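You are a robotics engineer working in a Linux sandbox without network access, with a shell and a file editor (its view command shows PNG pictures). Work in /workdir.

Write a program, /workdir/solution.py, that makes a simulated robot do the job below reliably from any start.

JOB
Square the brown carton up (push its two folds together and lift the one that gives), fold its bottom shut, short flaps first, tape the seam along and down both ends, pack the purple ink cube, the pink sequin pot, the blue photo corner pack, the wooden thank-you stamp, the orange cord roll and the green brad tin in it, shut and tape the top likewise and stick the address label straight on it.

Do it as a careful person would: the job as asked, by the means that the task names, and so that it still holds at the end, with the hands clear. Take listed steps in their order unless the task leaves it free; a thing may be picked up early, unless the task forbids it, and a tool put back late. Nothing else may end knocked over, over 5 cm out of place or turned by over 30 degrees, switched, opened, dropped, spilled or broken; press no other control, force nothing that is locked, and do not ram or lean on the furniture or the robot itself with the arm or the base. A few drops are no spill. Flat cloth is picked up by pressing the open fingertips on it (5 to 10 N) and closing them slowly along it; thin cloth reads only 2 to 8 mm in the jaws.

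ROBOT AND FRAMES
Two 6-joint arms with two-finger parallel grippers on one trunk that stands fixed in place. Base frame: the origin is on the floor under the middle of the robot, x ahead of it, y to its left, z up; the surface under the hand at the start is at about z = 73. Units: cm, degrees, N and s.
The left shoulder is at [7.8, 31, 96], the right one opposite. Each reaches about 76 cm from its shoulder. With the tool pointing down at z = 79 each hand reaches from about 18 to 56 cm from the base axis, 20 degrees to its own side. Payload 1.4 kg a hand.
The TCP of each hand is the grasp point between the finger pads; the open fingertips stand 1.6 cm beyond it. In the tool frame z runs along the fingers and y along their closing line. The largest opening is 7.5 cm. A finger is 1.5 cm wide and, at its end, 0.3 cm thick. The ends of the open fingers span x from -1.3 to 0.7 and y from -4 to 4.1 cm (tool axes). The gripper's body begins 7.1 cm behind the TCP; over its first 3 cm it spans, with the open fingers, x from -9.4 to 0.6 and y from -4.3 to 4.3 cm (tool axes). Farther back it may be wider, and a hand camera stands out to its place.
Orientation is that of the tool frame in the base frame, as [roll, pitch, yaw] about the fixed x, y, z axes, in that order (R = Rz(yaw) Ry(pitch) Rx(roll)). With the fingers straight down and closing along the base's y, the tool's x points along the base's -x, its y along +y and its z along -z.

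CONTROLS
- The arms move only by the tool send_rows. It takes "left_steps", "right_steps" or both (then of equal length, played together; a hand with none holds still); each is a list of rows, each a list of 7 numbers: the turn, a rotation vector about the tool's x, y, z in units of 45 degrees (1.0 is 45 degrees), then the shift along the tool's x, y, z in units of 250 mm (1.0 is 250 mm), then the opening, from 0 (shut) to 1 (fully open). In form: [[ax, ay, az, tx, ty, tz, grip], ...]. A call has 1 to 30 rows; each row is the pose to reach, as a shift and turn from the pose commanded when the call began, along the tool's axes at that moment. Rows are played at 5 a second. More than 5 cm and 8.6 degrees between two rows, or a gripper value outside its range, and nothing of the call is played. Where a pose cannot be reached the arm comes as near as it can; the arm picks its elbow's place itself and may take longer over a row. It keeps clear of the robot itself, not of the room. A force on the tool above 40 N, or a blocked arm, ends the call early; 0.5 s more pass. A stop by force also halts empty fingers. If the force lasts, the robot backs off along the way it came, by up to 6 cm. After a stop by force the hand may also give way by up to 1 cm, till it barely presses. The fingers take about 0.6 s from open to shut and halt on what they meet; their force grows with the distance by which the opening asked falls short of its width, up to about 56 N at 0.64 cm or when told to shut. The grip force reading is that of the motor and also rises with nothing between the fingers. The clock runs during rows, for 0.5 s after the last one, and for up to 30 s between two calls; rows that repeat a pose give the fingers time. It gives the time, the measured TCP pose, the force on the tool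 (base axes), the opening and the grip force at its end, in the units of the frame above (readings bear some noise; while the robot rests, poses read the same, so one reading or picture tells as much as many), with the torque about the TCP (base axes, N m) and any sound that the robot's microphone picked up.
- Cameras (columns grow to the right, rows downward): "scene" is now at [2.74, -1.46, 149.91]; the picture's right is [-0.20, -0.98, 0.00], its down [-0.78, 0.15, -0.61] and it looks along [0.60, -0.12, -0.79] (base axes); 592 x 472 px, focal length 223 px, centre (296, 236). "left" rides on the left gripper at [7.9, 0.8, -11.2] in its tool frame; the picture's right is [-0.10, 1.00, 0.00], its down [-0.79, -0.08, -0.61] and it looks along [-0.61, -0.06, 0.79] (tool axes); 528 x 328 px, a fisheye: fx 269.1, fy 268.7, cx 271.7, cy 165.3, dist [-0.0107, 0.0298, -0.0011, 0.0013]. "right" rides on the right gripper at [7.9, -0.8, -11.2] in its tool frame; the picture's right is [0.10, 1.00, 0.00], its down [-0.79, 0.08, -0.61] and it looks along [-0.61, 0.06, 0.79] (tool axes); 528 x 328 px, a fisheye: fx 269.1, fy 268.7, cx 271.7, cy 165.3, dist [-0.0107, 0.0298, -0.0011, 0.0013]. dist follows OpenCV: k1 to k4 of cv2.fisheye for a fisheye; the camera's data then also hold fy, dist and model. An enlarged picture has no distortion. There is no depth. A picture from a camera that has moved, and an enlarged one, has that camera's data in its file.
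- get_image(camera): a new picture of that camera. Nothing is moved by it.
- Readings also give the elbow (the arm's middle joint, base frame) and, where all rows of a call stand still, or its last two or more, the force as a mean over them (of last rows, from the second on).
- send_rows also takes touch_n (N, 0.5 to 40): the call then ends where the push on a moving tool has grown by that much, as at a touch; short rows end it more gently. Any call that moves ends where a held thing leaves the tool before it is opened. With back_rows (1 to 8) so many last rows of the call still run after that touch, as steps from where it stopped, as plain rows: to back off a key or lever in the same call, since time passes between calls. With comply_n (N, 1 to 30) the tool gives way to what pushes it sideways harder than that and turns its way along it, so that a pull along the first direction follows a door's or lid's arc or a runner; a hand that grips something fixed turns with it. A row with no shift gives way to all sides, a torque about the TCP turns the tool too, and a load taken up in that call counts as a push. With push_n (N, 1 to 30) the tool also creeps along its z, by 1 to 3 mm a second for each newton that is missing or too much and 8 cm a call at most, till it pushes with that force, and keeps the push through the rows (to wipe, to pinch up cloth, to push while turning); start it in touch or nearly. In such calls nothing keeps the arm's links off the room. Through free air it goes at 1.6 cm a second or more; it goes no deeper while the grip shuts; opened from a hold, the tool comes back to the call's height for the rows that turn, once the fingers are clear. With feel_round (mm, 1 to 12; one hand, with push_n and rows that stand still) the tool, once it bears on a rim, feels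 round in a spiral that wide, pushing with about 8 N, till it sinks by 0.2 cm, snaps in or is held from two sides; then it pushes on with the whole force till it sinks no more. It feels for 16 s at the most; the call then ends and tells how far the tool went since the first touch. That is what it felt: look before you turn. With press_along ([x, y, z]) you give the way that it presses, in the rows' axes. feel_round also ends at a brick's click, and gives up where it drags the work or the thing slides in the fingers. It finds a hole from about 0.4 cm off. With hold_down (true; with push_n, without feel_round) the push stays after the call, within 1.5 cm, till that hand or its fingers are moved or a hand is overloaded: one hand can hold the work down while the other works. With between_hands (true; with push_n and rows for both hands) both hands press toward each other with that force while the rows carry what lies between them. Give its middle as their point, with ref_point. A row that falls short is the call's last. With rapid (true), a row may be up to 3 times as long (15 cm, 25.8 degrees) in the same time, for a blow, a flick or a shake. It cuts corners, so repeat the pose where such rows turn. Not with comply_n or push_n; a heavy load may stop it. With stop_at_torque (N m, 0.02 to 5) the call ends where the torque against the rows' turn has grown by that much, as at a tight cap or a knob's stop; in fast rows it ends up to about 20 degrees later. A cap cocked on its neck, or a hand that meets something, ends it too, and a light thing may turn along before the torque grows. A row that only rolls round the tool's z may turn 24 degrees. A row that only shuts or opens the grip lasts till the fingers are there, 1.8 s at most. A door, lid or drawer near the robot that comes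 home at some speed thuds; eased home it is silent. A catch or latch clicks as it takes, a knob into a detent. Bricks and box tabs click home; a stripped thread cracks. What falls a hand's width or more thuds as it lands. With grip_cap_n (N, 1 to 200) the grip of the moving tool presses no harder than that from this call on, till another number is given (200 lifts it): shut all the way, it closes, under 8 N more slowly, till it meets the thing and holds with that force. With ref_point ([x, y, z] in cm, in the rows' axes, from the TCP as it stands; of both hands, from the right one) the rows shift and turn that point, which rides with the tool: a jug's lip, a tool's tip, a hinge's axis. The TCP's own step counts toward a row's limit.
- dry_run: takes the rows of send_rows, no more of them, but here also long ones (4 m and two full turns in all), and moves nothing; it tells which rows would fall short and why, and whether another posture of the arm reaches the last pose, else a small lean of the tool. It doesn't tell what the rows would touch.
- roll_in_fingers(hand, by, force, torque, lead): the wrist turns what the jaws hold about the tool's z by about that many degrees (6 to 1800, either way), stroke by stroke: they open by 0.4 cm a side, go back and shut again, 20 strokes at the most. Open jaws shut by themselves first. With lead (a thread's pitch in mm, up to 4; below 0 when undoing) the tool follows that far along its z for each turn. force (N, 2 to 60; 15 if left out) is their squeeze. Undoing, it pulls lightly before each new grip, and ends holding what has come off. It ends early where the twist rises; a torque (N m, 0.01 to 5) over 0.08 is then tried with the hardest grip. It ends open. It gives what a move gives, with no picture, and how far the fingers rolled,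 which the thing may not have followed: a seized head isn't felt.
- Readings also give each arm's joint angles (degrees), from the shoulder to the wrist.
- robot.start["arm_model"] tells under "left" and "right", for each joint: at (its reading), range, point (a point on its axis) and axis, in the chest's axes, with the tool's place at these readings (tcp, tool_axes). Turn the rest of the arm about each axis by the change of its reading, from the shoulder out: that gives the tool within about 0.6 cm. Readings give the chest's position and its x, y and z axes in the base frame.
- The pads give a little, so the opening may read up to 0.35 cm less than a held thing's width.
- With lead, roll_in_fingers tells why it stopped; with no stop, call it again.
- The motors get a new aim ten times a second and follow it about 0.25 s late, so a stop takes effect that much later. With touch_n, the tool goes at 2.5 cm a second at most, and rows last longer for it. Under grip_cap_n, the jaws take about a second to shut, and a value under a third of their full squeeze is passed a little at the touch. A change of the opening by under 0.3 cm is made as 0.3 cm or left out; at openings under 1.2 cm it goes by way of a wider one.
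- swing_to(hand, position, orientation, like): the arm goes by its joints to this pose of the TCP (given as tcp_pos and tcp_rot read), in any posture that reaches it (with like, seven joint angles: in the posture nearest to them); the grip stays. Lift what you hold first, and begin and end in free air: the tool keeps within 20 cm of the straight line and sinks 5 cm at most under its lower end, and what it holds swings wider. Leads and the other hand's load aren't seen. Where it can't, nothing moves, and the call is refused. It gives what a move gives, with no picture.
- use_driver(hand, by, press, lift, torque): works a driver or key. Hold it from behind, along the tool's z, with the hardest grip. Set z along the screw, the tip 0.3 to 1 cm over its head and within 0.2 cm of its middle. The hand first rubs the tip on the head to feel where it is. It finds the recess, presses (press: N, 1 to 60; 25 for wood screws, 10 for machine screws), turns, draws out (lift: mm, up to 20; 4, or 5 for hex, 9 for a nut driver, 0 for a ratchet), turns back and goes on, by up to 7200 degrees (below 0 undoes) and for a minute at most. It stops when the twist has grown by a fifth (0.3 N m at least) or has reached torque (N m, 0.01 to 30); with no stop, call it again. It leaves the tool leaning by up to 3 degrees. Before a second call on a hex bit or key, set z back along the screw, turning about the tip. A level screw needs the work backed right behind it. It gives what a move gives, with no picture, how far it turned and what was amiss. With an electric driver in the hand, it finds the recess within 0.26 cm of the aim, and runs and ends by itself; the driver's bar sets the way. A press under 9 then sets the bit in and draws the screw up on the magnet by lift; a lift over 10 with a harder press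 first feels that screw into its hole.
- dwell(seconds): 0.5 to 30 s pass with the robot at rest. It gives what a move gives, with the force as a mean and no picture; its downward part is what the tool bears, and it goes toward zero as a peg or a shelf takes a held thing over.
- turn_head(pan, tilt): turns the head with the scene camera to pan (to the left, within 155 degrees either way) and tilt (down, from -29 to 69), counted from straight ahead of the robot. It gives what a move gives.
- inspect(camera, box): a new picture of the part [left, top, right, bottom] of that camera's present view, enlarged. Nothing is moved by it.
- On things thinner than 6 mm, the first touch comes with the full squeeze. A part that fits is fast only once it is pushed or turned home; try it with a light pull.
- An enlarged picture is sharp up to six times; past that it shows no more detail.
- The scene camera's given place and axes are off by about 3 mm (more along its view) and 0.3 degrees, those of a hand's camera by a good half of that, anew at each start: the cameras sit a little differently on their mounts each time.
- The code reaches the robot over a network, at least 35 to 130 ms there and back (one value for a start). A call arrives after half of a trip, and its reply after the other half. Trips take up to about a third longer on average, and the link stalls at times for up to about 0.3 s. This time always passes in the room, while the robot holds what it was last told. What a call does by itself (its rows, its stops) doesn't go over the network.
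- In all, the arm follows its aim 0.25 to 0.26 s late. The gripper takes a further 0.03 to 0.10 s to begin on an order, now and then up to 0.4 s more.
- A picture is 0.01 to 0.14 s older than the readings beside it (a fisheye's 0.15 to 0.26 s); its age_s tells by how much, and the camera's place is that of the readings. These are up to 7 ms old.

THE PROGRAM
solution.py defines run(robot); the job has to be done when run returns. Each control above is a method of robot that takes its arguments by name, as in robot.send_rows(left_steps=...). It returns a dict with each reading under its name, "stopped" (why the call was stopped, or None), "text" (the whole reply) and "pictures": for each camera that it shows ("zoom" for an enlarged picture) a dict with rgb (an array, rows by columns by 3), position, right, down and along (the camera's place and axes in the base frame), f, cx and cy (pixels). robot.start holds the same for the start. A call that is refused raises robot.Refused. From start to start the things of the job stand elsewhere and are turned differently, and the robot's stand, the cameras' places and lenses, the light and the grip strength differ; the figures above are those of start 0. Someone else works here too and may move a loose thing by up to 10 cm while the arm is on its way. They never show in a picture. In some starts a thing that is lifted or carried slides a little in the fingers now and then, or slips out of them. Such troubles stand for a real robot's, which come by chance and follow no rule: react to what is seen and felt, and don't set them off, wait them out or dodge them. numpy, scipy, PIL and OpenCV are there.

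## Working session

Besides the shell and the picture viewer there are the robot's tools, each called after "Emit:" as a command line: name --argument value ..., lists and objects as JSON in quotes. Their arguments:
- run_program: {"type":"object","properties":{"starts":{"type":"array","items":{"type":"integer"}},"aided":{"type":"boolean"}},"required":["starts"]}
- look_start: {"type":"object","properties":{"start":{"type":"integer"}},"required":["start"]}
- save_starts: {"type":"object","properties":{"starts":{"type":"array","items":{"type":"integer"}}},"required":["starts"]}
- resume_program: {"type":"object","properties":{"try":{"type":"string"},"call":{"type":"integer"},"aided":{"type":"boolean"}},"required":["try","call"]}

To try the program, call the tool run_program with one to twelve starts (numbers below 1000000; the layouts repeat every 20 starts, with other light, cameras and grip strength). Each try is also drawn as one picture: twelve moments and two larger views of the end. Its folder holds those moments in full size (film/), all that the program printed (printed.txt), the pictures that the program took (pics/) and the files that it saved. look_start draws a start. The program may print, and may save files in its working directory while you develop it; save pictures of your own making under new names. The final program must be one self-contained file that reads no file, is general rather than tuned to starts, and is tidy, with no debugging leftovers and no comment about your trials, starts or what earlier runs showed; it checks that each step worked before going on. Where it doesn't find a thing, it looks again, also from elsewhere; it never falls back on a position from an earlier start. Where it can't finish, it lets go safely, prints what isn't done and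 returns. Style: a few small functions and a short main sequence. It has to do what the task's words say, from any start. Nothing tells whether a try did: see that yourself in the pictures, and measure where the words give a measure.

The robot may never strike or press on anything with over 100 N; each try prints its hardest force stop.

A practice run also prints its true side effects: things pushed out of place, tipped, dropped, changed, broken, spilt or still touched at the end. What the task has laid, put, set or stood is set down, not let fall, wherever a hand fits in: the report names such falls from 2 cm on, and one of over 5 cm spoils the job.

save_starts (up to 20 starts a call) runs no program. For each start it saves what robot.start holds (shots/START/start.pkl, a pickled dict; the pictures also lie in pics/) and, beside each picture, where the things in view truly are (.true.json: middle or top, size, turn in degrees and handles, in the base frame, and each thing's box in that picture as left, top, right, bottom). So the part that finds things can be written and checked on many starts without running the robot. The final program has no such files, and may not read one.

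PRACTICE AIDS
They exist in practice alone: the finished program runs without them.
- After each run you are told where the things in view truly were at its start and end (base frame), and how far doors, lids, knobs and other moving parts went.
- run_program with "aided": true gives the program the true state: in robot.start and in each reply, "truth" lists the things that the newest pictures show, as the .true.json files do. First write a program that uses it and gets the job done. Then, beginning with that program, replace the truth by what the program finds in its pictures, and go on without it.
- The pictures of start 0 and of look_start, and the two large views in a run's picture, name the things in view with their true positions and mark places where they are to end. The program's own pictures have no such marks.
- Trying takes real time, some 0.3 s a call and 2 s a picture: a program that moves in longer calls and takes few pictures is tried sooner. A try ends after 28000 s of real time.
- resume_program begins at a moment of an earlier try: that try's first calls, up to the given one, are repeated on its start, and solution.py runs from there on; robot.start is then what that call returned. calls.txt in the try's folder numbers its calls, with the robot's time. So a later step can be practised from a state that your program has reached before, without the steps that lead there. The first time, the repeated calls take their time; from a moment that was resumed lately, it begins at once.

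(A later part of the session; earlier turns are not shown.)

```bash
cd /workdir && cat cam.py see.py box.py
```

```text
from core import *


# ---------------------------------------------------------------- cameras

def project(picture, points):
    """Pixels (column, row) of points."""
    d = points - picture["position"]
    across, ahead = np.stack([d @ picture["right"], d @ picture["down"]], -1), (d @ picture["along"])[..., None]
    if "dist" not in picture:
        return vec(picture["cx"], picture["cy"]) + picture["f"] * across / ahead
    angle = np.arctan2(np.linalg.norm(across, axis=-1, keepdims=True), ahead)
    radius = angle * np.polyval([*picture["dist"][::-1], 1], angle ** 2)
    return vec(picture["cx"], picture["cy"]) + unit(across) * radius * (picture["f"], picture["fy"])


def carried(picture, old, new):
    """The picture with its camera taken along from an old pose of the hand to a new one."""
    turn = new[1] @ old[1].T
    return dict(picture, position=new[0] + turn @ (picture["position"] - old[0]),
                **{axis: turn @ picture[axis] for axis in ("right", "down", "along")})


def at_height(picture, pixels, z):
    """The points at height z that these pixels show."""
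    across = (pixels - vec(picture["cx"], picture["cy"])) / picture["f"]
    rays = across @ np.array([picture["right"], picture["down"]]) + picture["along"]
    return picture["position"] + rays * (z - picture["position"][2]) / rays[..., 2:]


def corners(middle, half, axes=np.eye(3)):
    return middle + (np.array(list(itertools.product((-1, 1), repeat=3))) * half) @ axes.T


class Eye:
    """The head camera, aimed at the table."""

    def __init__(self, arms, pan, tilt):
        self.arms = arms
        arms.call("turn_head", pan=pan, tilt=tilt)
        self.whole = arms.call("get_image", camera="scene")["pictures"]["scene"]

    def look(self, points):
        """An enlarged picture that holds these points."""
        size = vec(*self.whole["rgb"].shape[1::-1])
        pixels = project(self.whole, points)
        low, high = pixels.min(0), pixels.max(0)
        half = size * np.clip(((high - low) / size).max(), 1 / 6, 1) / 2
        middle = np.clip((low + high) / 2, half, size - half)
        box = np.concatenate([middle - half, middle + half]).round().astype(int).tolist()
        return self.arms.call("inspect", camera="scene", box=box)["pictures"]["zoom"]
from cam import *


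# ---------------------------------------------------------------- finding things

HUB, ROLLER, ROLLER_RADIUS = vec(3.7, .85, 5.3), vec(14.1, -5, 2.85), 1.25


def shades(picture):
    """Images of log brightness, warmth (red over blue) and greenness."""
    red, green, blue = np.log(cv2.GaussianBlur(picture["rgb"].astype(np.float32), (0, 0), .8) + 4).transpose(2, 0, 1)
    return green, red - blue, green - (red + blue) / 2


def sample(image, pixels):
    return ndimage.map_coordinates(image, np.moveaxis(pixels[..., ::-1], -1, 0), order=1, mode="nearest")


def search(score, guess, spread, first=4000, rounds=12):
    """The parameters near guess with the best score(parameters, coarseness), and that score."""
    random = np.random.default_rng(0)
    tried = guess + random.uniform(-1, 1, (first, len(guess))) * spread
    for coarseness in np.geomspace(1, .15, rounds):
        scores = score(tried, coarseness)
        best = tried[np.argsort(-scores)[:20]]
        width = np.minimum(best.std(0), np.asarray(spread) * .2) + np.asarray(spread) * .01 * coarseness
        others = best[random.integers(0, 20, 300) * random.integers(0, 2, 300)]
        others = others + random.normal(size=others.shape) * width * random.random((300, 1)) * 2
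        tried = np.concatenate([best, guess + np.clip(others - guess, -1.3 * np.array(spread), 1.3 * np.array(spread))])
    return best[0], score(best[:1], .5)[0]


def contrast(picture, image, points, outward):
    """How clearly the image is higher inside an outline than outside, on average over the outline's points."""
    inner, outer = (sample(image, project(picture, points + s * outward)) for s in (-1, 1))
    return np.tanh(inner - outer).mean(-1)


def ring(first=0, last=345, count=24):
    return rot(Z, np.linspace(first, last, count)) @ X


def find_rectangle(picture, image, z, half, guess, spread, sides=(0, 1, 2, 3), band=1.6, first=12000):
    """(x, y, yaw) of a level rectangle that is higher in the image than its surroundings by 1, and how well it fits."""
    outward = np.repeat(vec(-X, Y, X, -Y)[list(sides)], 12, 0)
    outline = (outward + np.cross(Z, outward) * np.tile(np.linspace(-.9, .9, 12), len(sides))[:, None]) * (*half, 0)

    def score(poses, coarseness):
        places, turns = np.column_stack([poses[:, :2], np.full(len(poses), z)])[:, None], rot(Z, -poses[:, 2])
        return contrast(picture, image, places + outline @ turns, band * coarseness * outward @ turns)

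    return search(score, guess, spread, first)


def blobs(mask, least):
    """The pixels (column, row) of each connected part of the mask, the largest first."""
    labels, count = ndimage.label(ndimage.binary_opening(mask))
    sizes = np.bincount(labels.ravel(), minlength=2)[1:]
    return [np.argwhere(labels == i + 1)[:, ::-1].astype(float) for i in np.argsort(-sizes) if sizes[i] >= least]


def find_gun(picture):
    """Origin and axes of the tape gun on the table, from its teal hub within the roll and its teal handle, or None."""
    _, warmth, greenness = shades(picture)
    teal = (warmth < -.55) & (greenness > .12)
    handle = np.array(list(itertools.product(range(-15, -3), (-2.8, -1.7, -.6), (1.4, 2.9, 4.4)))) - HUB
    turns = rot(Z, np.arange(-180, 180, .5))
    for part in blobs(teal, 100):
        centre, width, _ = cv2.minAreaRect(np.float32(at_height(picture, part, TABLE + 5.4)[:, :2]))
        hub = vec(*centre, TABLE + HUB[2])
        if 5 < min(width) <= max(width) < 9 and np.median(sample(warmth, project(picture, hub + 4.6 * ring()))) > .5:
            fits = ndimage.gaussian_filter1d(sample(teal * 1., project(picture, hub + handle @ turns.transpose(0, 2, 1))).mean(1), 4)
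            if fits.max() > .2:
                return hub - turns[fits.argmax()] @ HUB, turns[fits.argmax()]
    return None


def fit_pose(picture, outlines, origin, axes, spread):
    """Origin and axes, near these, at which a thing's outlines (image, points, outward) fit best, and how well."""
    def moved(changes):
        return origin + changes[..., :3], Rotation.from_rotvec(changes[..., 3:], degrees=True).as_matrix() @ axes

    def score(changes, coarseness):
        origins, turned = moved(changes)
        turned = turned.transpose(0, 2, 1)
        fits = [contrast(picture, image, origins[:, None] + points @ turned, outward @ turned * coarseness)
                for image, points, outward in outlines]
        return np.mean(fits, 0) - ((changes / spread) ** 2).sum(1) * .009

    change, fit = search(score, np.zeros(6), spread, 12000, 24)
    note("pose", change, fit * 100)
    return *moved(change), fit


def find_held_gun(picture, origin, axes):
    """Origin and axes of the gun in the hand, which are near these, from the outlines of its hub, tape and roller."""
    light, warmth, _ = shades(picture)
    rim = unit(np.cross((origin + axes @ ROLLER - picture["position"]) @ axes, Z))
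    rim, span = rim * np.sign(rim[0]), np.linspace(vec(10.5, -.65, 2.85), vec(13, -5.55, 2.85), 10)
    outlines = [(warmth / .6, HUB + 3.85 * ring(), -ring())] * 2
    outlines += [(-light / .5, ROLLER + 2.45 * Z + 1.2 * ring(), ring()),
                 (warmth / .5, span + 2.42 * Z, Z[None]), (warmth / .5, span - 2.42 * Z, -Z[None]),
                 (warmth / .5, ROLLER + 1.27 * rim + np.linspace(-2, 2, 10)[:, None] * Z, rim[None])]
    *seen, fit = fit_pose(picture, outlines, origin, axes, (2.5, 2.5, 2.5, 5.5, 5.5, 5.5))
    return seen if fit > .66 else (origin, axes)


def find_label(picture, guess, spread):
    """Middle and axes of the label on its feeder; x runs along the label, away from its free end."""
    (x, y, yaw), fit = find_rectangle(picture, shades(picture)[0] / .6, TABLE + 7.5, (5.7, 3.8), guess, spread, band=.9)
    if fit < .55:
        raise Failed("the label is not in view")
    return vec(x, y, TABLE + 7.5), rot(Z, yaw)


class Room:
    """The table and the things round the carton."""

    def __init__(self, picture):
        light, warmth, _ = shades(picture)
        grid = np.stack(np.meshgrid(np.arange(15, 60, .25), np.arange(-70, 30), [TABLE], indexing="ij"), -1)[:, :, 0]
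        profile = np.median(sample(light, project(picture, grid)), 1)
        self.edge = 16.3 + np.argmax(profile[4:] - profile[:-4]) / 4
        self.warmth = np.percentile(sample(warmth, project(picture, grid[grid[:, 0, 0] > self.edge])), 40)
        self.gun = find_gun(picture)
        if not self.gun:
            raise Failed("the tape gun is not in view")
        self.label = find_label(picture, vec(self.edge + 28, 12, 0), (14, 18, 35))
        (x, y, yaw), _ = find_rectangle(picture, -light / .6, TABLE + .8, (7.9, 11.6), vec(self.edge + 13, 16, 0), (12, 18, 90), first=24000)
        self.tray = block((x, y, TABLE), (7.9, 11.6, 1), rot(Z, yaw))
        coolness = np.maximum(self.warmth + .03 - warmth, 0) / .12
        (x, y, yaw), _ = find_rectangle(picture, coolness, TABLE, (2, 21), vec(self.edge + 42, -18, 0), (12, 22, 30), (0, 0, 0, 1, 3), 1.2)
        leaning = rot(Z, yaw) @ rot(Y, 30)
        self.card = block(vec(x, y, TABLE) + leaning @ vec(-.1, 0, 13.8), (2, 22, 16), leaning)
        self.packed, self.gun_there = False, True

    def blocks(self):
        """What the arms have to keep clear of, but for the carton."""
        (label, along), (tray, half, across, _) = self.label, self.tray
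        things = [block((self.edge + 50, 0, TABLE - 10), (51, 100, 10)), *BODY,
                  block((80, 66, 100), (50, 20, 50)), self.card,
                  block(label + along @ vec(2.6, 0, -3.8), (5.9, 6, 3.8), along), block(label, (5.7, 3.8, .1), along),
                  self.tray, block(tray, (6.1, 10, 1 if self.packed else 3.4), across)]
        if self.gun_there:
            origin, axes = self.gun
            things += [block(origin + axes @ vec(3.7, .85, 2.7), (5, 2.1, 2.8), axes @ rot(Z, a)) for a in (0, 45, 90, 135)]
            things += [block(origin + axes @ vec(-8.9, -1.7, 2.9), (6.5, 1.2, 1.7), axes),
                       block(origin + axes @ vec(12, -2.5, 2.8), (4.5, 1.5, 2.8), axes @ rot(Z, -55))]
        return things
from see import *


# ---------------------------------------------------------------- the carton

LONG, WIDE, HIGH, FLAP, CARD = 22.0, 15.0, 10.1, 7.5, .35
FLAT, LYING, BOTTOM_UP, LYING_TAPED, UPRIGHT = range(5)
OPEN, HALF_SHUT, AJAR, SHUT = (0, 0, 0, 0), (0, 0, 90, 90), (50, 50, 90, 90), (90, 90, 90, 90)


class Carton:
    """The carton on the table: x runs away from the robot, y along its long walls, z up from the table."""

    def __init__(self, x, y, yaw, stance, flaps=OPEN, skew=0.0):
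        self.foot, self.yaw, self.axes = vec(x, y, TABLE), yaw, rot(Z, yaw)
        self.stance, self.flaps, self.skew, self.progress = stance, flaps, skew, (stance, sum(flaps))
        self.rim = HIGH + FLAP * (stance == BOTTOM_UP)
        self.top = self.rim + .3

    def folded(self, flaps):
        return Carton(*self.foot[:2], self.yaw, self.stance, flaps)

    def toward(self, other, share):
        return Carton(*(self.foot + (other.foot - self.foot) * share)[:2], self.yaw + (other.yaw - self.yaw) * share, self.stance)

    def off(self, other):
        """How far it is from the other place: the distance, plus 0.4 cm for each degree."""
        return np.linalg.norm(self.foot - other.foot) + .4 * abs(self.yaw - other.yaw)

    def at(self, x, y, z):
        return self.foot + self.axes @ vec(x, y, z)

    def box(self, low, high):
        low, high = vec(*low), vec(*high)
        return block(self.at(*(low + high) / 2), (high - low) / 2, self.axes)

    def blocks(self):
        """The room that the carton takes."""
        if self.stance == FLAT:
            return [self.box((-12.6, -26, 0), (12.6, 11, 1.2))]
        if self.stance in (LYING, LYING_TAPED):
            return [self.box((-12.6, -11.4, 0), (12.6 if self.stance == LYING else 5.4, 11.4, 15.7))]
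        return [self.box((-7.9, -11.4, 0), (7.9, 11.4, self.top + FLAP * cos(min(self.flaps))))]


def panels(stance, shapes):
    """Corners of the four walls and their flaps, hinge first, for rows of (x, y, yaw, skew, four flap angles)."""
    outward, reach = vec(-X, X, Y, -Y), vec(WIDE, WIDE, LONG, LONG)[:, None] / 2 + CARD
    along = np.cross(Z, outward) * (reach[::-1] - .2)
    low = FLAP if stance in (LYING, BOTTOM_UP) else .2
    rim = np.broadcast_to(outward * reach + (low + HIGH) * Z, (len(shapes), 4, 3))
    flaps = FLAP * (cos(shapes[:, 4:, None]) * Z - sin(shapes[:, 4:, None]) * outward)
    quads = np.concatenate([np.stack([rim - along, rim + along, rim + along + way, rim - along + way], 2)
                            for way in (-(low + HIGH) * Z, flaps)], 1)
    quads[..., 1] += quads[..., 0] * sin(shapes[:, 3, None, None])
    if stance in (LYING, LYING_TAPED):
        quads = (quads - (low + HIGH / 2) * Z) @ rot(Y, 90) + (WIDE / 2 + CARD) * Z
    if stance == FLAT:
        quads = vec((-12.6, -25.9, .9), (-12.6, 10.9, .9), (12.6, 10.9, .9), (12.6, -25.9, .9))
    return quads @ rot(Z, -shapes[:, 2])[:, None] + (shapes[:, :3] * (1, 1, 0) + TABLE * Z)[:, None, None]


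def in_sight(eye, points, quads):
    """Which points are hidden from the eye by none of the quadrangles."""
    sides = np.stack(np.broadcast_arrays((quads[:, 1] - quads[:, 0]), quads[:, 3] - quads[:, 0], unit(points - eye)[:, None]), -1)
    u, v, depth = np.moveaxis((np.linalg.pinv(sides) @ (points[:, None] - quads[:, 0])[..., None])[..., 0], -1, 0)
    return ~((np.abs(u - .5) < .51) & (np.abs(v - .5) < .51) & (depth > .7)).any(1)


def find_carton(picture, guess, reach, table):
    """The carton near the guess, and how well its edges fit those in the picture that border on something warmer than the table."""
    light, warmth, _ = shades(picture)
    brown = np.maximum(np.clip((warmth - table - .03) / .08, 0, 1), np.clip((light - 5.1) * 2, 0, .6))
    eye, shape = picture["position"], vec(*guess.foot[:2], guess.yaw, 0, *guess.flaps)
    edges = [(panel, side, (side + 1) % 4, t) for panel in range(8) for side in range(4)
             if side or panel > 3 and guess.flaps[panel - 4]
             for t in np.linspace(.12, .88, 4 if side % 2 else 9 - panel % 4 // 2 * 3)]
    if guess.stance == FLAT:
        edges = [(0, side, (side + 1) % 4, t) for side in range(4) for t in np.linspace(.05, .95, 12)]

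    def outline(shapes, chosen):
        quads, (panel, first, last) = panels(guess.stance, shapes), chosen[:, :3].T.astype(int)
        ways = quads[:, panel, last] - quads[:, panel, first]
        return quads[:, panel, first] + ways * chosen[:, 3:], ways

    for band, spread, count in ((1.6, (reach, reach, 3 * reach, 0, 0, 0, 0, 0), 1300 + 2 * int(reach) ** 3),
                                (.9, (1, 1, 4, 8, 20, 20, 20, 20), 1000)):
        chosen = np.array(edges)
        chosen = chosen[in_sight(eye, outline(shape[None], chosen)[0][0], panels(guess.stance, shape[None])[0])]

        def score(shapes, coarseness):
            points, ways = outline(shapes, chosen)
            across = unit(np.cross(ways, points - eye)) * band * coarseness
            pixels = project(picture, np.stack([points - across, points + across]))
            steps = [np.diff(sample(image, pixels), axis=0)[0] / size for image, size in ((light, .5), (warmth, .13))]
            fits = np.tanh(np.hypot(*steps)) * (.2 + .8 * sample(brown, pixels).max(0))
            return fits.mean(1) - np.abs(shapes[:, 3:] - (0, *guess.flaps)).sum(1) * 3e-4

        shape, fit = search(score, shape, spread, count, 16)
    return Carton(*shape[:3], guess.stance, guess.flaps, shape[3]), fit


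# ---------------------------------------------------------------- what all steps share

class Job:
    """The arms, the head camera and what is known of the table."""

    def __init__(self, robot):
        self.arms, self.tries = Arms(robot), 0

    def look_round(self):
        for hand in HANDS:
            self.arms.travel(hand, forward(hand, PARK[hand])[:2], 1, [block((50, 0, TABLE - 10), (100, 100, 20))])
        for pan, tilt in ((-15, 55), (-25, 50), (-5, 60)):
            self.eye = Eye(self.arms, pan, tilt)
            try:
                self.room = Room(self.eye.look(corners(vec(48, -15, TABLE), (32, 55, 0))))
                self.gun_home = self.gun_stand = self.room.gun
                return self.locate(Carton(self.room.edge + 18, -17, 0, FLAT), reach=18)
            except Failed as failure:
                print("Looking again:", failure)
        raise Failed("the things of the job are not all in view")

    def look_at_carton(self, guesses, reach):
        return self.eye.look(np.concatenate([corners(middle, half + (reach / 2 + 2, reach / 2 + 2, 1), axes)
                                             for guess in guesses for middle, half, axes, _ in guess.blocks()]))

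    def locate(self, *guesses, reach=12):
        """Find the carton as the one of these guesses that fits a new picture best."""
        for reach in (reach, 22):
            picture = self.look_at_carton(guesses, reach)
            found = [find_carton(picture, guess, reach, self.room.warmth) for guess in guesses]
            carton, fit = max(found, key=lambda each: each[1])
            seen(carton, picture, guesses, [f for _, f in found])
            if fit > .52:
                self.carton = carton
                return
        raise Failed("the carton is not in view")

    def confirm(self):
        """See that the carton has stayed where it was while the hands came."""
        picture = self.look_at_carton([self.carton], 12)
        (_, here), (carton, there) = (find_carton(picture, self.carton, reach, self.room.warmth) for reach in (.5, 12))
        seen(carton, picture, [self.carton], [there]); note("confirm", here * 100, there * 100)
        if there > max(.52, here + .05) and carton.off(self.carton) > 3.5:
            raise Failed("the carton has been moved")

    def locate_gun(self):
        for middle, half in ((self.room.gun[0] + 3 * Z, (24, 22, 3)), (vec(48, -25, TABLE), (32, 55, 0))):
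            gun = find_gun(self.eye.look(corners(middle, half)))
            if gun:
                self.room.gun = gun
                return gun
        raise Failed("the tape gun is not in view")

    def blocks(self):
        return self.room.blocks() + self.carton.blocks()

    def travel(self, hand, goal, grip):
        self.arms.travel(hand, goal, grip, self.blocks())

    def park(self, *hands):
        for hand in hands or HANDS:
            goal = forward(hand, PARK[hand])[:2]
            if np.linalg.norm(self.arms.aim[hand][0] - goal[0]) > 1:
                self.travel(hand, goal, self.arms.grip[hand])

    def beside_tray(self, x, y, yaw, stance):
        """The carton at this place, or as much farther right as keeps it off the tray."""
        tray = self.room.tray
        while True:
            carton = Carton(x, y, yaw, stance)
            room, = carton.blocks()
            if min(clearance(corners(*a[:3]), 0, [b]) for a, b in ((room, tray), (tray, room))) > 2.3:
                return carton
            y -= .5

    def lying_place(self):
        """Where the carton can lean to the left, and the left hand gets at its near end."""
        carton = self.carton
        return Carton(np.clip(carton.foot[0], max(42, self.room.edge + 12), 51), -22.5, np.clip(carton.yaw, -10, 0), LYING)

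    def middle_place(self, stance):
        """Where both hands reach into the carton."""
        far = max(0, self.room.edge - 32)
        return self.beside_tray(41 + 1.1 * far, -15.5 + .5 * far, 3 + 1.8 * far, stance)

    def taping_place(self, stance):
        """Where the right arm passes the left one with the gun."""
        return self.beside_tray(max(42, self.room.edge + 11), -18.5, 37, stance)

    def packing_place(self):
        """Where the right hand fits into the carton either way round."""
        return Carton(max(42, self.room.edge + 10), -25, 7, UPRIGHT)
```

```bash
cd /workdir && cat items.py label.py cal.py dj.py tdev.py
```

```text
from tape import *


# ---------------------------------------------------------------- packing

Item = collections.namedtuple("Item", "name size round hue chroma")
ITEMS = (Item("purple ink cube", vec(3.4, 3.4, 2.4), False, 302, 40), Item("pink sequin pot", vec(4, 4, 2.8), True, 322, 20),
         Item("blue photo corner pack", vec(3.4, 4.4, 2.6), False, 277, 42), Item("wooden stamp", vec(3.4, 4.6, 2.6), False, 80, 7),
         Item("orange cord roll", vec(4, 4, 3), True, 52, 28), Item("green brad tin", vec(4.2, 4.2, 2.2), True, 155, 25))

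SLOTS, MIDDLE_SLOT = ((3.2, 6.3), (-1.5, -6.3), (-1.5, 3.8), (3.2, -3.8), (3.2, 1.2), (-1.5, -1.2)), (1, .5)


def find_item(picture, item, guess, spread, blocks=(), known=False):
    """(x, y, yaw, height) of an item near the guess and outside the blocks, from its outline and hue, and how well these fit."""
    rgb = cv2.GaussianBlur(picture["rgb"].astype(np.float32), (0, 0), .8) / 255
    light, a, b = cv2.cvtColor(rgb, cv2.COLOR_RGB2LAB).transpose(2, 0, 1)
    colour = a + 1j * b
    grey = colour[(light > 25) & (np.abs(colour) < 14)]
    colour = (colour - np.median(grey.real) - 1j * np.median(grey.imag)) * np.exp(-1j * np.radians(item.hue))
    likeness = np.clip(2 * colour.real / item.chroma - .8, 0, 1) * np.exp(-(colour.imag / (np.abs(colour) / 6 + 3)) ** 2)
    outward = ring() if item.round else np.repeat(vec(-X, Y, X, -Y), 6, 0)
    along = 0 if item.round else np.cross(Z, outward) * np.tile(np.linspace(-.8, .8, 6), 4)[:, None]
    outline = (outward + along) * item.size / 2
    guess = vec(*guess[:2], guess[2] if known else 0, .3)

    def score(poses, coarseness):
        turns, feet = rot(Z, -poses[:, 2]), poses[:, [0, 1, 3]] + TABLE * Z
        points, normals = feet[:, None] + outline @ turns, outward @ turns
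        sight = unit(picture["position"] - points)
        across = unit(np.cross(np.cross(Z, normals), sight)) * np.sign(sight[..., 2:]) * (.4 if known else .8) * coarseness
        fits = []
        for raised in ((sight * normals).sum(-1, keepdims=True) < 0, 1)[:1 + known]:
            inner, outer = (project(picture, points + raised * item.size[2] * Z + s * across) for s in (-1, 1))
            steps = [(sample(image, inner) - sample(image, outer)) / size for image, size in ((light, 25), (a, 14), (b, 14))]
            fits.append((np.tanh(np.linalg.norm(steps, axis=0)) + sample(likeness, inner) - sample(likeness, outer)).mean(1) / 2)
        odd = known * .02 * np.linalg.norm((poses - guess) * (1, 1, 0, 1), axis=1) + (clearance(feet[:, None], 1, blocks) < 0 if blocks else 0)
        return np.mean(fits, 0) - odd

    return search(score, guess, (spread, spread, 8, 1.2) if known else (spread, spread, 90, 0), int(2000 + 400 * spread + 4000 * known), 14)


def locate_item(job, item, guess):
    """Look for the item near the guess, then all over the table: its place, or None; note what stands round it."""
    elsewhere, found = [*job.carton.blocks(), block(job.room.gun[0], (14, 7, 5), job.room.gun[1])], []
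    for middle, spread in ((guess, 13), (vec(job.room.edge + 16, 12), 24), (vec(job.room.edge + 16, -28), 24)):
        picture = job.eye.look(corners(vec(*middle[:2], TABLE), (spread + 5, spread + 5, 2)))
        found.append((*find_item(picture, item, middle, spread, elsewhere), picture))
        note(item.name, found[-1][0], found[-1][1] * 100, thing(item.name.split()[0]))
        if found[-1][1] > .46:
            break
    place, fit, picture = max(found, key=lambda each: each[1])
    keep("head", picture, item.name, guess)
    elsewhere.append(block(vec(*place[:2], TABLE), (1, 1, 1)))
    others = [(other, *find_item(picture, other, place, 7, elsewhere)) for other in ITEMS[ITEMS.index(item) + 1:]]
    job.neighbours = [block((x, y, TABLE), other.size * (.48, .48, 1) + .4 * Z, rot(Z, yaw)) for other, (x, y, yaw, _), seen in others if seen > .38]
    return place if fit > .36 else None


def round_item(item, place, turn, pitch, lean=0):
    """A hand's poses above a standing item and with the fingertips round it."""
    x, y, yaw, height = place
    p, axes = placed(vec(x, y, TABLE + height + item.size[2] - 1), tool(yaw + turn, lean, pitch), vec(-.5, 0, .9))
    return [(p + 5 * rot(Z, yaw + turn) @ rot(X, lean) @ Z, axes), (p, axes)]


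def best_grasp(job, hand, item, place):
    """The slant (turn, pitch, lean) and the opening with which the hand best takes the item, and how hard that is."""
    def poses(slack, *slant):
        return round_item(item, place, *slant)

    def opening(slack, turn):
        return item.size[int(turn % 180 == 0)] + slack

    def cost(slack, turn, pitch, lean):
        p, axes = poses(slack, turn, pitch, lean)[1]
        fingers = [(x, s * (opening(slack, turn) / 2 + .4), z) for s in (1, -1) for x, z in ((.2, 1.2), (-.7, 1.2), (.2, -.5), (-1.6, -.5))]
        gap = clearance(p + np.array(fingers) @ axes.T, .4, job.neighbours) if job.neighbours else 1
        return abs(pitch) / 2 + abs(lean) * 1.5 + 8 * opening(0, turn) - 5 * slack + 25 * max(0, .8 - gap)

    options = (2.6, 1.6), range(-180, 180, 15 if item.round else 90), range(-10, 41 if hand == "left" else 21, 5), (0, -7, 7, -14, 14)
    slack, *slant = easiest(hand, options, poses, .85, job.blocks(), cost)
    return slant, opening(slack, slant[0]) / 7.5, hardship(hand, [poses(slack, *slant)], .85, job.blocks())[0] + abs(slant[2])


def hand_view(arms, hand, box):
    picture = arms.call("inspect", camera=hand, box=box)["pictures"]["zoom"]
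    return carried(picture, arms.read_pose(hand), arms.pose(hand))


def take_item(job, hand, item, place):
    """Hover over the item, see it by the hand's camera, grip and lift it; its middle and axes in the hand, or None."""
    arms, (slant, grip, _) = job.arms, best_grasp(job, hand, item, place)
    above, _ = round_item(item, place, *slant)
    job.travel(hand, above, grip)
    arms.settle({hand: above}, .4)
    picture = hand_view(arms, hand, [130, 20, 410, 300])
    seen, fit = find_item(picture, item, place, 4, known=True)
    note("hover", seen, fit * 100, thing(item.name.split()[0]))
    keep("item", picture, item.name, place)
    if fit < .34:
        return None
    seen[2] = place[2] if item.round else seen[2]
    above, (p, axes) = round_item(item, seen, *slant)
    sag = arms.aim[hand][0] - arms.pose(hand)[0]
    arms.play({hand: [(p + (above[0] - p) * .6 + sag, axes)]}, 1.5)
    if arms.play({hand: [(p + sag, axes)]}, touch_n=9):
        arms.settle({hand: (p, axes)}, .25)
    else:
        arms.shift(**{hand: .3 * Z})
    if arms.pose(hand)[0][2] < p[2] + 1.2:
        arms.play({hand: [(*arms.aim[hand], 0)] * 7}, grip_cap_n=22)
    arms.shift(1.5, **{hand: above[0] - p})
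    note("took", arms.opening(hand), thing(item.name.split()[0]))
    if arms.holds(hand):
        middle = (vec(*seen[:2], TABLE + seen[3] + item.size[2] / 2) - p) @ axes
        arms.load[hand] = [(*middle, 2.8)]
        return middle, tool(slant[0], 0, slant[1]).T
    return None


def set_item(job, hand, item, held, spot, axes, height, slack=1.2):
    """From this height, lower the held item until it stands on the spot, let go and rise; whether it was set there."""
    arms, (middle, turned) = job.arms, held
    p = spot - (axes @ middle - np.abs(axes @ turned)[2] @ item.size / 2 * Z) * Z
    job.travel(hand, (p + height * Z, axes), 0)
    arms.settle({hand: (p + height * Z, axes)}, .2)
    above = arms.aim[hand]
    if arms.holds(hand):
        arms.play({hand: [(above[0] - (height + 1.5) * Z, axes)]}, touch_n=6)
        note("set", arms.pose(hand)[0] - p, arms.force(hand), thing(item.name.split()[0]), brief())
    arrived = arms.holds(hand) and arms.pose(hand)[0][2] < p[2] + slack
    if arrived:
        arms.jaws(**{hand: (arms.opening(hand) + 1.2) / 7.5})
    arms.shift(1, **{hand: 3 * Z})
    arms.play({hand: [above]}, 2)
    note("left it", thing(item.name.split()[0]), *extra(arms.reading))
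    if not arms.holds(hand):
        arms.load[hand] = ()
    return arrived


def put_aside(job, hand, item, held):
    """Set the held item on a free place of the table from which the right hand takes it easily; that place."""
    spots = list(itertools.product(np.arange(max(28, job.room.edge + 4.5), job.room.edge + 20, 2.5), range(-11, 11)))
    blocks, yaws = job.blocks(), range(-180, 180, 15)
    spots = np.array([spot for spot in spots if clearance(vec((*spot, TABLE)), 3, blocks[1:]) > .6] or spots)
    places = [(*spot, yaw, 0) for spot in spots for yaw in yaws]

    def setting(x, y, yaw):
        return [(vec(x, y, TABLE + z), rot(Z, yaw) @ held[1].T) for z in (2, 7)]

    taking = hardship("right", [round_item(item, place, 0, 5) for place in places], .95, blocks).reshape(len(spots), -1, 1 if item.round else 6)
    costs = hardship(hand, [setting(*place[:3]) for place in places], .75, blocks).reshape(taking.shape) + taking.min(1, keepdims=True)
    x, y, yaw, _ = places[np.argmin(costs + np.linalg.norm(spots - (6, 30), axis=1)[:, None, None] / 3)]
    note("aside", x, y, yaw, costs.min())
    set_item(job, hand, item, held, vec(x, y, TABLE), setting(x, y, yaw)[0][1], 5, 4)
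    return vec(x, y, yaw)


def put_in(job, item, held, slot):
    """Set the held item on the carton's floor, near the far wall or the near one, or else in the middle; whether it is there."""
    for (x, y), slack in ((slot, 1.2), (MIDDLE_SLOT, 4)):
        axes = job.carton.axes @ rot(Y, -20 if x > 2 else -4 - 6 * (x > 0)) @ rot(X, y * 3.6) @ tool(roll=90 * np.sign(y))
        if set_item(job, "right", item, held, job.carton.at(x, y, .8), axes, 20, slack):
            return True
        if not job.arms.holds("right"):
            return lies_inside(job, item)
    put_aside(job, "right", item, held)
    return False


def lies_inside(job, item):
    """Whether the right hand's camera sees the item on the carton's floor."""
    carton = job.carton
    job.travel("right", (carton.at(1, -4, 22), carton.axes @ rot(X, -20) @ tool(roll=-90)), 1)
    (x, y, *_), fit = find_item(hand_view(job.arms, "right", [60, 0, 480, 328]), item, carton.foot, 10)
    note("inside", x, y, fit * 100, thing(item.name.split()[0]))
    return fit > .42 and (np.abs((vec(x, y, 0) - carton.foot) @ carton.axes)[:2] < (WIDE / 2, LONG / 2)).all()


def pack(job, item, slot):
    """Bring the item into the carton, by way of the left hand if the right one does not reach it."""
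    place = job.room.tray[0]
    for _ in range(8):
        place = locate_item(job, item, place)
        if place is None:
            if lies_inside(job, item):
                return
            break
        hand = "left" if best_grasp(job, "right", item, place)[2] > 20 else "right"
        if hand == "right":
            job.locate(job.carton)
        held = take_item(job, hand, item, place)
        if held and hand == "left":
            place = put_aside(job, hand, item, held)
        elif held and put_in(job, item, held, slot):
            return
        job.park(hand)
    raise Failed(f"the {item.name} is not packed")


def left_behind(job):
    """The items that are still seen on the tray or round it."""
    picture = job.eye.look(corners(job.room.tray[0], (22, 25, 2)))
    fits = [find_item(picture, item, job.room.tray[0], 19, job.carton.blocks())[1] for item in ITEMS]
    note("left behind", np.array(fits) * 100)
    return [item for item, fit in zip(ITEMS, fits) if fit > .55]
from items import *


# ---------------------------------------------------------------- the label

LABEL, PINCHED = vec(11.4, 7.6, 0), 1.7
LABEL_LINE = -3.2


def take_label(job):
    """Pinch the label's free end and peel it off its feeder; the axes of that end in the hand."""
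    arms, (middle, along) = job.arms, job.room.label
    picture = job.eye.look(corners(middle, (18, 18, 2)))
    middle, along = job.room.label = find_label(picture, vec(*middle[:2], heading(along @ X)), (11, 11, 20))

    def poses(slope, twist):
        axes = along @ tool(twist, 0, 90 - slope, -90)
        return [placed(middle + along @ vec(PINCHED - LABEL[0] / 2 - back, 0, z), axes, TIP) for back, z in ((4, 0), (0, 0), (4, 8))]

    slope, twist = easiest("left", ((15, 20, 25, 30, 35), (0, -10, -20)), poses, .45, job.blocks(), lambda slope, twist: slope - twist)
    before, at, lifted = poses(slope, twist)
    job.travel("left", before, .45)
    arms.settle({"left": before})
    arms.shift(1, left=at[0] - before[0])
    arms.jaws(left=0)
    note("pinched", thing("address"), arms.point("left", TIP), arms.force("left"))
    arms.shift(1, left=lifted[0] - at[0])
    note("lifted", thing("address"), arms.point("left", TIP))
    return at[1].T @ along @ rot(Z, twist) @ rot(Y, slope) @ rot(Z, -twist)


def find_held_label(job, axes):
    """The far end and the axes of the label that hangs from the left fingers with about these axes, or None."""
    pinch, steps = job.arms.point("left", TIP), np.linspace(0, 1, 12)[:, None]
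    length = LABEL[0] - PINCHED
    picture = job.eye.look(corners(pinch + axes @ X * length / 2, (9, 9, 5)))
    coolness = -shades(picture)[1] / .15
    outlines = [(coolness, vec(1, s * LABEL[1] / 2, 0) + steps * (length - 1.5) * X, s * Y[None]) for s in (1, -1)]
    outlines.append((coolness, vec(length, -3.4, 0) + steps * 6.8 * Y, X[None]))
    pinch, axes, fit = fit_pose(picture, outlines, pinch, axes, (2.5, 2.5, .3, 12, 12, 12))
    note("held label", pinch + axes @ X * (length - 5.7), heading(axes @ X), heading(axes @ Y) - 90, np.degrees(np.arccos(axes[2, 2])), thing("address"))
    return (pinch + axes @ X * length, axes) if fit > .4 else None


def lay_label(job, held):
    """Touch the top with the label's far end and lower the pinched one; whether there was a label in the hand."""
    arms, carton = job.arms, job.carton
    along, goal = carton.axes @ rot(Z, -90), carton.at(LABEL_LINE, -LABEL[0] / 2, carton.top)
    above = placed(goal + along @ vec(-7.2, 0, 9.3), along @ rot(Y, 27) @ held.T, TIP)
    job.travel("left", (above[0] + 4 * Z, above[1]), 0)
    arms.shift(1.5, left=-4 * Z)
    arms.settle({"left": above})
    seen = find_held_label(job, along @ rot(Y, 43))
    if seen:
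        end, label = seen
        turn = rot(Z, carton.yaw - heading(label @ Y))
        (p, axes), pinch = arms.aim["left"], arms.point("left", TIP)
        span, hand = turn @ (pinch - end) @ along, turn @ (p - pinch)
        first = heading(vec(-span[0], span[2]))
        arc = [goal + hand + along @ rot(Y, slope - first) @ span for slope in np.linspace(first, 5, 6)]
        arms.play({"left": [(p, turn @ axes) for p in [arc[0] + 2 * Z] + arc]}, .8)
        note("laid", thing("address"), goal - 5.7 * along @ X, heading(along @ X), arms.force("left"), arms.point("left", TIP) - goal)
    return bool(seen)


def press_label(job):
    """Hold the label down with a right fingertip while the left hand lets go; then press it on all along."""
    arms, carton = job.arms, job.carton

    def poses(lean, pitch):
        return [placed(carton.at(LABEL_LINE, y, carton.top + 3), tool(carton.yaw, lean, pitch), TIP) for y in (0, -4.4, 4.4)]

    above = poses(*easiest("right", ((35, 25), (0, 8, 16, 24)), poses, 0, job.blocks(), lambda lean, pitch: pitch / 3 - lean))[0]
    job.travel("right", above, 0)
    arms.settle({"right": (above[0] - 1.5 * Z, above[1])})
    arms.touch_down("right", CORNER)
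    arms.shift(right=-.5 * Z)
    note("pressed", thing("address"), arms.force("right"))
    arms.jaws(left=.15)
    arms.shift(.6, left=carton.axes @ vec(0, 4.5, 2.2))
    note("let go", thing("address"), arms.force("left"))
    job.park("left")
    p, axes = arms.aim["right"]
    dabs = [(p + carton.axes @ vec(0, y, z), axes) for y in (0, 2.2, 4.4, -2.2, -4.4) for z in (3.5, 1, 0, 0, 0, 3.5)]
    arms.play({"right": dabs[4:]}, 1.5)
    job.park("right")


def stick_label(job):
    job.locate(job.carton)
    for _ in range(3):
        if lay_label(job, take_label(job)):
            break
        job.arms.jaws(left=.3)
        job.park("left")
    else:
        raise Failed("the label does not come off its feeder")
    press_label(job)
    job.locate(job.carton)
    carton = job.carton
    middle = carton.at(LABEL_LINE, 0, carton.top)
    picture = job.eye.look(corners(middle, (12, 14, 1)))
    place, fit = find_rectangle(picture, -shades(picture)[1] / .15, middle[2], LABEL[:2] / 2, vec(*middle[:2], carton.yaw - 90), (4, 4, 20))
    note("label", place, fit * 100, thing("address"))
    if fit < .4 or abs(place[2] - carton.yaw + 90) > 8:
        raise Failed("the label is not straight on the top")
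from label import *


# ---------------------------------------------------------------- learning where the hands truly are

GRAIN = .15
Mark = collections.namedtuple("Mark", "point axes patch doubt")


def flattened(picture, middle, axes, half):
    """What the picture shows of a rectangle in the plane of the axes' x and y."""
    x, y = (np.arange(-int(size / GRAIN), int(size / GRAIN) + 1) * GRAIN for size in half)
    pixels = project(picture, middle + x[:, None] * axes[:, 0] + y[:, None, None] * axes[:, 1])
    return np.sqrt(np.float32(cv2.remap(cv2.GaussianBlur(picture["rgb"], (0, 0), .7), np.float32(pixels), None, cv2.INTER_LINEAR)))


def landmarks(job):
    """Telling patches of the card, the label, the flat carton and the items, as the head camera sees them."""
    room, marks = job.room, []

    def mark(picture, point, axes, doubt):
        marks.append(Mark(point, axes, flattened(picture, point, axes, (2, 2)), doubt * unit(point - picture["position"])))

    middle, _, axes, _ = room.card
    for middle, axes, half, count, doubt in ((middle - 2 * axes @ X, axes[:, [1, 2, 0]], (19, 12), 24, .7), (*room.label, (5.7, 3.8), 8, .15),
                                             (job.carton.at(0, -7.5, 1), job.carton.axes, (13.5, 19.5), 10, .4)):
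        picture = job.eye.look(corners(middle, vec(*half, 0) + 3, axes))
        green = flattened(picture, middle, axes, half)[..., 1].copy()
        for pixel in cv2.goodFeaturesToTrack(green, count, .02, 17, blockSize=9)[:, 0]:
            mark(picture, middle + axes[:, :2] @ (pixel * GRAIN - half), axes, doubt)
    picture = job.eye.look(corners(room.tray[0], (14, 14, 3)))
    for item in ITEMS:
        (x, y, *_), _ = find_item(picture, item, room.tray[0], 11)
        mark(picture, vec(x, y, TABLE + .4 + item.size[2]), np.eye(3), .15)
    return marks


def sighting(picture, mark, doubt):
    """The pixel that shows the mark, within `doubt` radians of where it is expected, or None."""
    sight = mark.point - picture["position"]
    if unit(sight) @ picture["along"] < .5 or abs(unit(sight) @ mark.axes[:, 2]) < .35:
        return None
    reach = 2 + doubt * np.linalg.norm(sight)
    likeness = cv2.matchTemplate(flattened(picture, mark.point, mark.axes, (reach, reach)), mark.patch, cv2.TM_CCOEFF_NORMED)
    _, best, _, place = cv2.minMaxLoc(likeness)
    return project(picture, mark.point + mark.axes[:, :2] @ (vec(*place) - len(likeness) // 2) * GRAIN) if best > .72 else None


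def survey_postures(job, hand, marks):
    """Very different postures near the work, in which the hand's camera faces many marks."""
    q = np.random.default_rng(0).uniform((-25, 5, 30, -10, 25, -108), (68, 80, 130, 80, 150, 108), (30000, 6))
    p, axes, _ = forward(hand, q)
    near = (np.abs(p - (job.room.edge / 2 + 29, -8 + 12 * SIDE[hand], TABLE + 15)) < (12, 20, 7)).all(1)
    q, p, axes = q[near], p[near], axes[near]
    sights = unit(np.array([mark.point for mark in marks]) - (p + axes @ vec(7.9, 0, -11.2))[:, None]) @ axes
    facing = (sights @ unit(vec(-.45, 0, .89)) > .72) & (sights @ vec(-.79, 0, -.61) < .3)
    good = (facing.sum(1) > 11) & (inverse(hand, p, axes)[1] > 8) & (clearance(*balls(hand, q, 1), job.blocks()) > 5)
    q, chosen = q[good], [0]
    for _ in range(12):
        chosen.append(np.argmax(np.linalg.norm((q[:, None] - q[chosen]) * (1, 1, 1, 1, 1, .6), axis=-1).min(1)))
    return sorted(q[chosen[1:]], key=lambda q: q[5])


def fit_trim(hand, views, marks):
    """The trim that makes the hand camera's views (pose as read, picture) agree with the marks."""
    q = np.array([inverse(hand, *pose, AS_READ)[0] for pose, _ in views])
    camera, spread = carried(views[0][1], views[0][0], (0, np.eye(3))), vec(*[1] * 3, *[4] * 3, *[1.5] * 3, *[.17] * 6)
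    points, doubts = (np.array([getattr(mark, name) for mark in marks]) for name in ("point", "doubt"))
    unknowns = np.zeros(15 + len(marks))

    def mounts(unknowns):
        (p, axes, _), error = forward(hand, q, unknowns[:9] * spread[:9]), unknowns[9:15] * spread[9:]
        return p + axes @ error[:3], axes @ Rotation.from_rotvec(error[3:], degrees=True).as_matrix()

    def misses(unknowns):
        p, axes = mounts(unknowns)
        seen = np.einsum("ni,nij->nj", (points + doubts * unknowns[15:, None])[which] - p[view], axes[view])
        return project(camera, seen) - pixels

    def errors(unknowns):
        miss = misses(unknowns)
        return np.r_[(miss / (1 + (miss ** 2).sum(1, keepdims=True) / (doubt * 50) ** 2) ** .45).ravel() / 1.5, unknowns]

    for doubt in (.2, .08, .04):
        pictures = [carried(picture, pose, mount) for (pose, picture), *mount in zip(views, *mounts(unknowns))]
        found = [(i, j, pixel) for i, picture in enumerate(pictures) for j, mark in enumerate(marks)
                 if (pixel := sighting(picture, mark, doubt)) is not None]
        if len(found) < 30:
            raise Failed(f"the {hand} camera does not see the table")
        view, which, pixels = map(np.array, zip(*found))
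        unknowns = optimize.least_squares(errors, unknowns, max_nfev=30).x
    note("trim", hand, unknowns[:15] * spread, len(found), "good", np.bincount(view, np.linalg.norm(misses(unknowns), axis=1) < 2.5), np.median(np.linalg.norm(misses(unknowns), axis=1)))
    return unknowns[:9] * spread[:9]


def calibrate(job):
    """The joints read some degrees wrong: find out by how much, from what the hands' cameras see."""
    arms, marks = job.arms, landmarks(job)
    for hand in HANDS:
        views = []
        for q in survey_postures(job, hand, marks):
            job.travel(hand, forward(hand, q)[:2], 1)
            arms.call("dwell", seconds=.5)
            views.append((arms.read_pose(hand), arms.call("get_image", camera=hand)["pictures"][hand]))
        trim = fit_trim(hand, views, marks)
        arms.aim[hand], TRIM[hand] = retrimmed(hand, arms.aim[hand], TRIM[hand], trim), trim
        job.park(hand)
from main import *
def true_carton(stance):
    T=TRUTH['_now']; t=T['brown carton']; yaw=wrap(t['yaw']+90,180); C=rot(Z,yaw)
    o=np.array(t['centre'])+(C@rot(Y,90*max(0,stance-1))@[0,0,7.65] if stance else 0)
    return Carton(o[0],o[1],yaw,stance)
def keep(name,*a): pickle.dump((*a,TRUTH.get('_now')),open(f'{name}{CALLS[0]}.pkl','wb'))
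def seen(c,picture,guesses,fits):
    T=TRUTH.get('_now',{}); e=''; guess=guesses[int(np.argmax(fits))]
    if 'brown carton' in T: t=true_carton(c.stance); e=vec(*(c.foot-t.foot)[:2],c.yaw-t.yaw); state()
    note('carton',c.progress,c.foot[:2],c.yaw,'skew',float(c.skew),'fit',(np.array(fits)*100).round(),'moved',vec(*(c.foot-guess.foot)[:2],c.yaw-guess.yaw),'err',e)
    pickle.dump(dict(pic=picture,truth=T,stance=c.stance,flaps=tuple(guess.flaps),guess=(*guess.foot[:2],guess.yaw)),open(f'look{CALLS[0]}.pkl','wb'))
def true_roller(r):
    T=TRUTH.get('_now',{})
    if 'teal tape gun' not in T or 'brown carton' not in T: return ''
    o,R=true_gun(T['teal tape gun'],r.arms.pose('right')[1]@WORKING_GRIP.T); c=true_carton(r.job.carton.stance)
    return (o+R@ROLLER-c.at(0,0,c.top))@c.axes
def seen_gun(r,picture,origin,axes):
    c=r.job.carton; note('roller seen',(origin+axes@ROLLER-c.at(0,0,c.top))@c.axes,'true',true_roller(r))
    pickle.dump(dict(pic=picture,pose=r.arms.pose('right'),truth=TRUTH.get('_now')),open(f'gun{CALLS[0]}.pkl','wb'))
def watch(job): LAST['job']=job
def resumed(robot,run,call):
    """a Job as it was at that call of that run"""
    d=glob.glob(f'/workdir/runs/{run}_start{start_no()}')[0]; A=pickle.load(open(d+'/aims.pkl','rb'))
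    aim,grip,blob,trim=A[call]; TRIM.update(trim); job=Job(robot); watch(job); CALLS[0]=call; AIMS.update({k:v for k,v in A.items() if k<=call})
    TRUTH['_now']={t['name']:t for t in robot.start.get('truth') or []}
    c,room,job.arms.load,rest=pickle.loads(blob); job.__dict__.update(rest); job.arms.aim,job.arms.grip=dict(aim),dict(grip)
    job.room=Room.__new__(Room); job.room.__dict__=room; job.carton=Carton(*c)
    job.eye=Eye.__new__(Eye); job.eye.arms=job.arms; job.eye.whole=pickle.load(open(d+'/whole.pkl','rb')); pickle.dump(job.eye.whole,open('whole.pkl','wb'))
    return job
from dj import *
def brief():
    T=TRUTH.get('_now',{}); t=T.get('brown carton',{})
    return f"C{t.get('centre')} {t.get('yaw')} {t.get('tilt')} "+' '.join(f"{k.split()[2][0]}{t['now']:.0f}" for k,t in T.items() if 'flap' in k and k.split()[2] in('front','back') and t['now']>5)
def thing(word):
    return ' '.join(f"{t.get('centre')} yaw {t.get('yaw')} tilt {t.get('tilt')} z {t.get('foot_top_z')}" for k,t in TRUTH.get('_now',{}).items() if word in k)
def flaps_now():
    T=TRUTH.get('_now',{}); t=T.get('brown carton',{})
    return f"C{t.get('centre')} {t.get('yaw')} {t.get('tilt')} w{wall_angle():.0f} "+' '.join(f"{k.split()[2][0]}{k.split()[3][0]}{t['now']:.1f}" for k,t in T.items() if 'flap' in k)
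```

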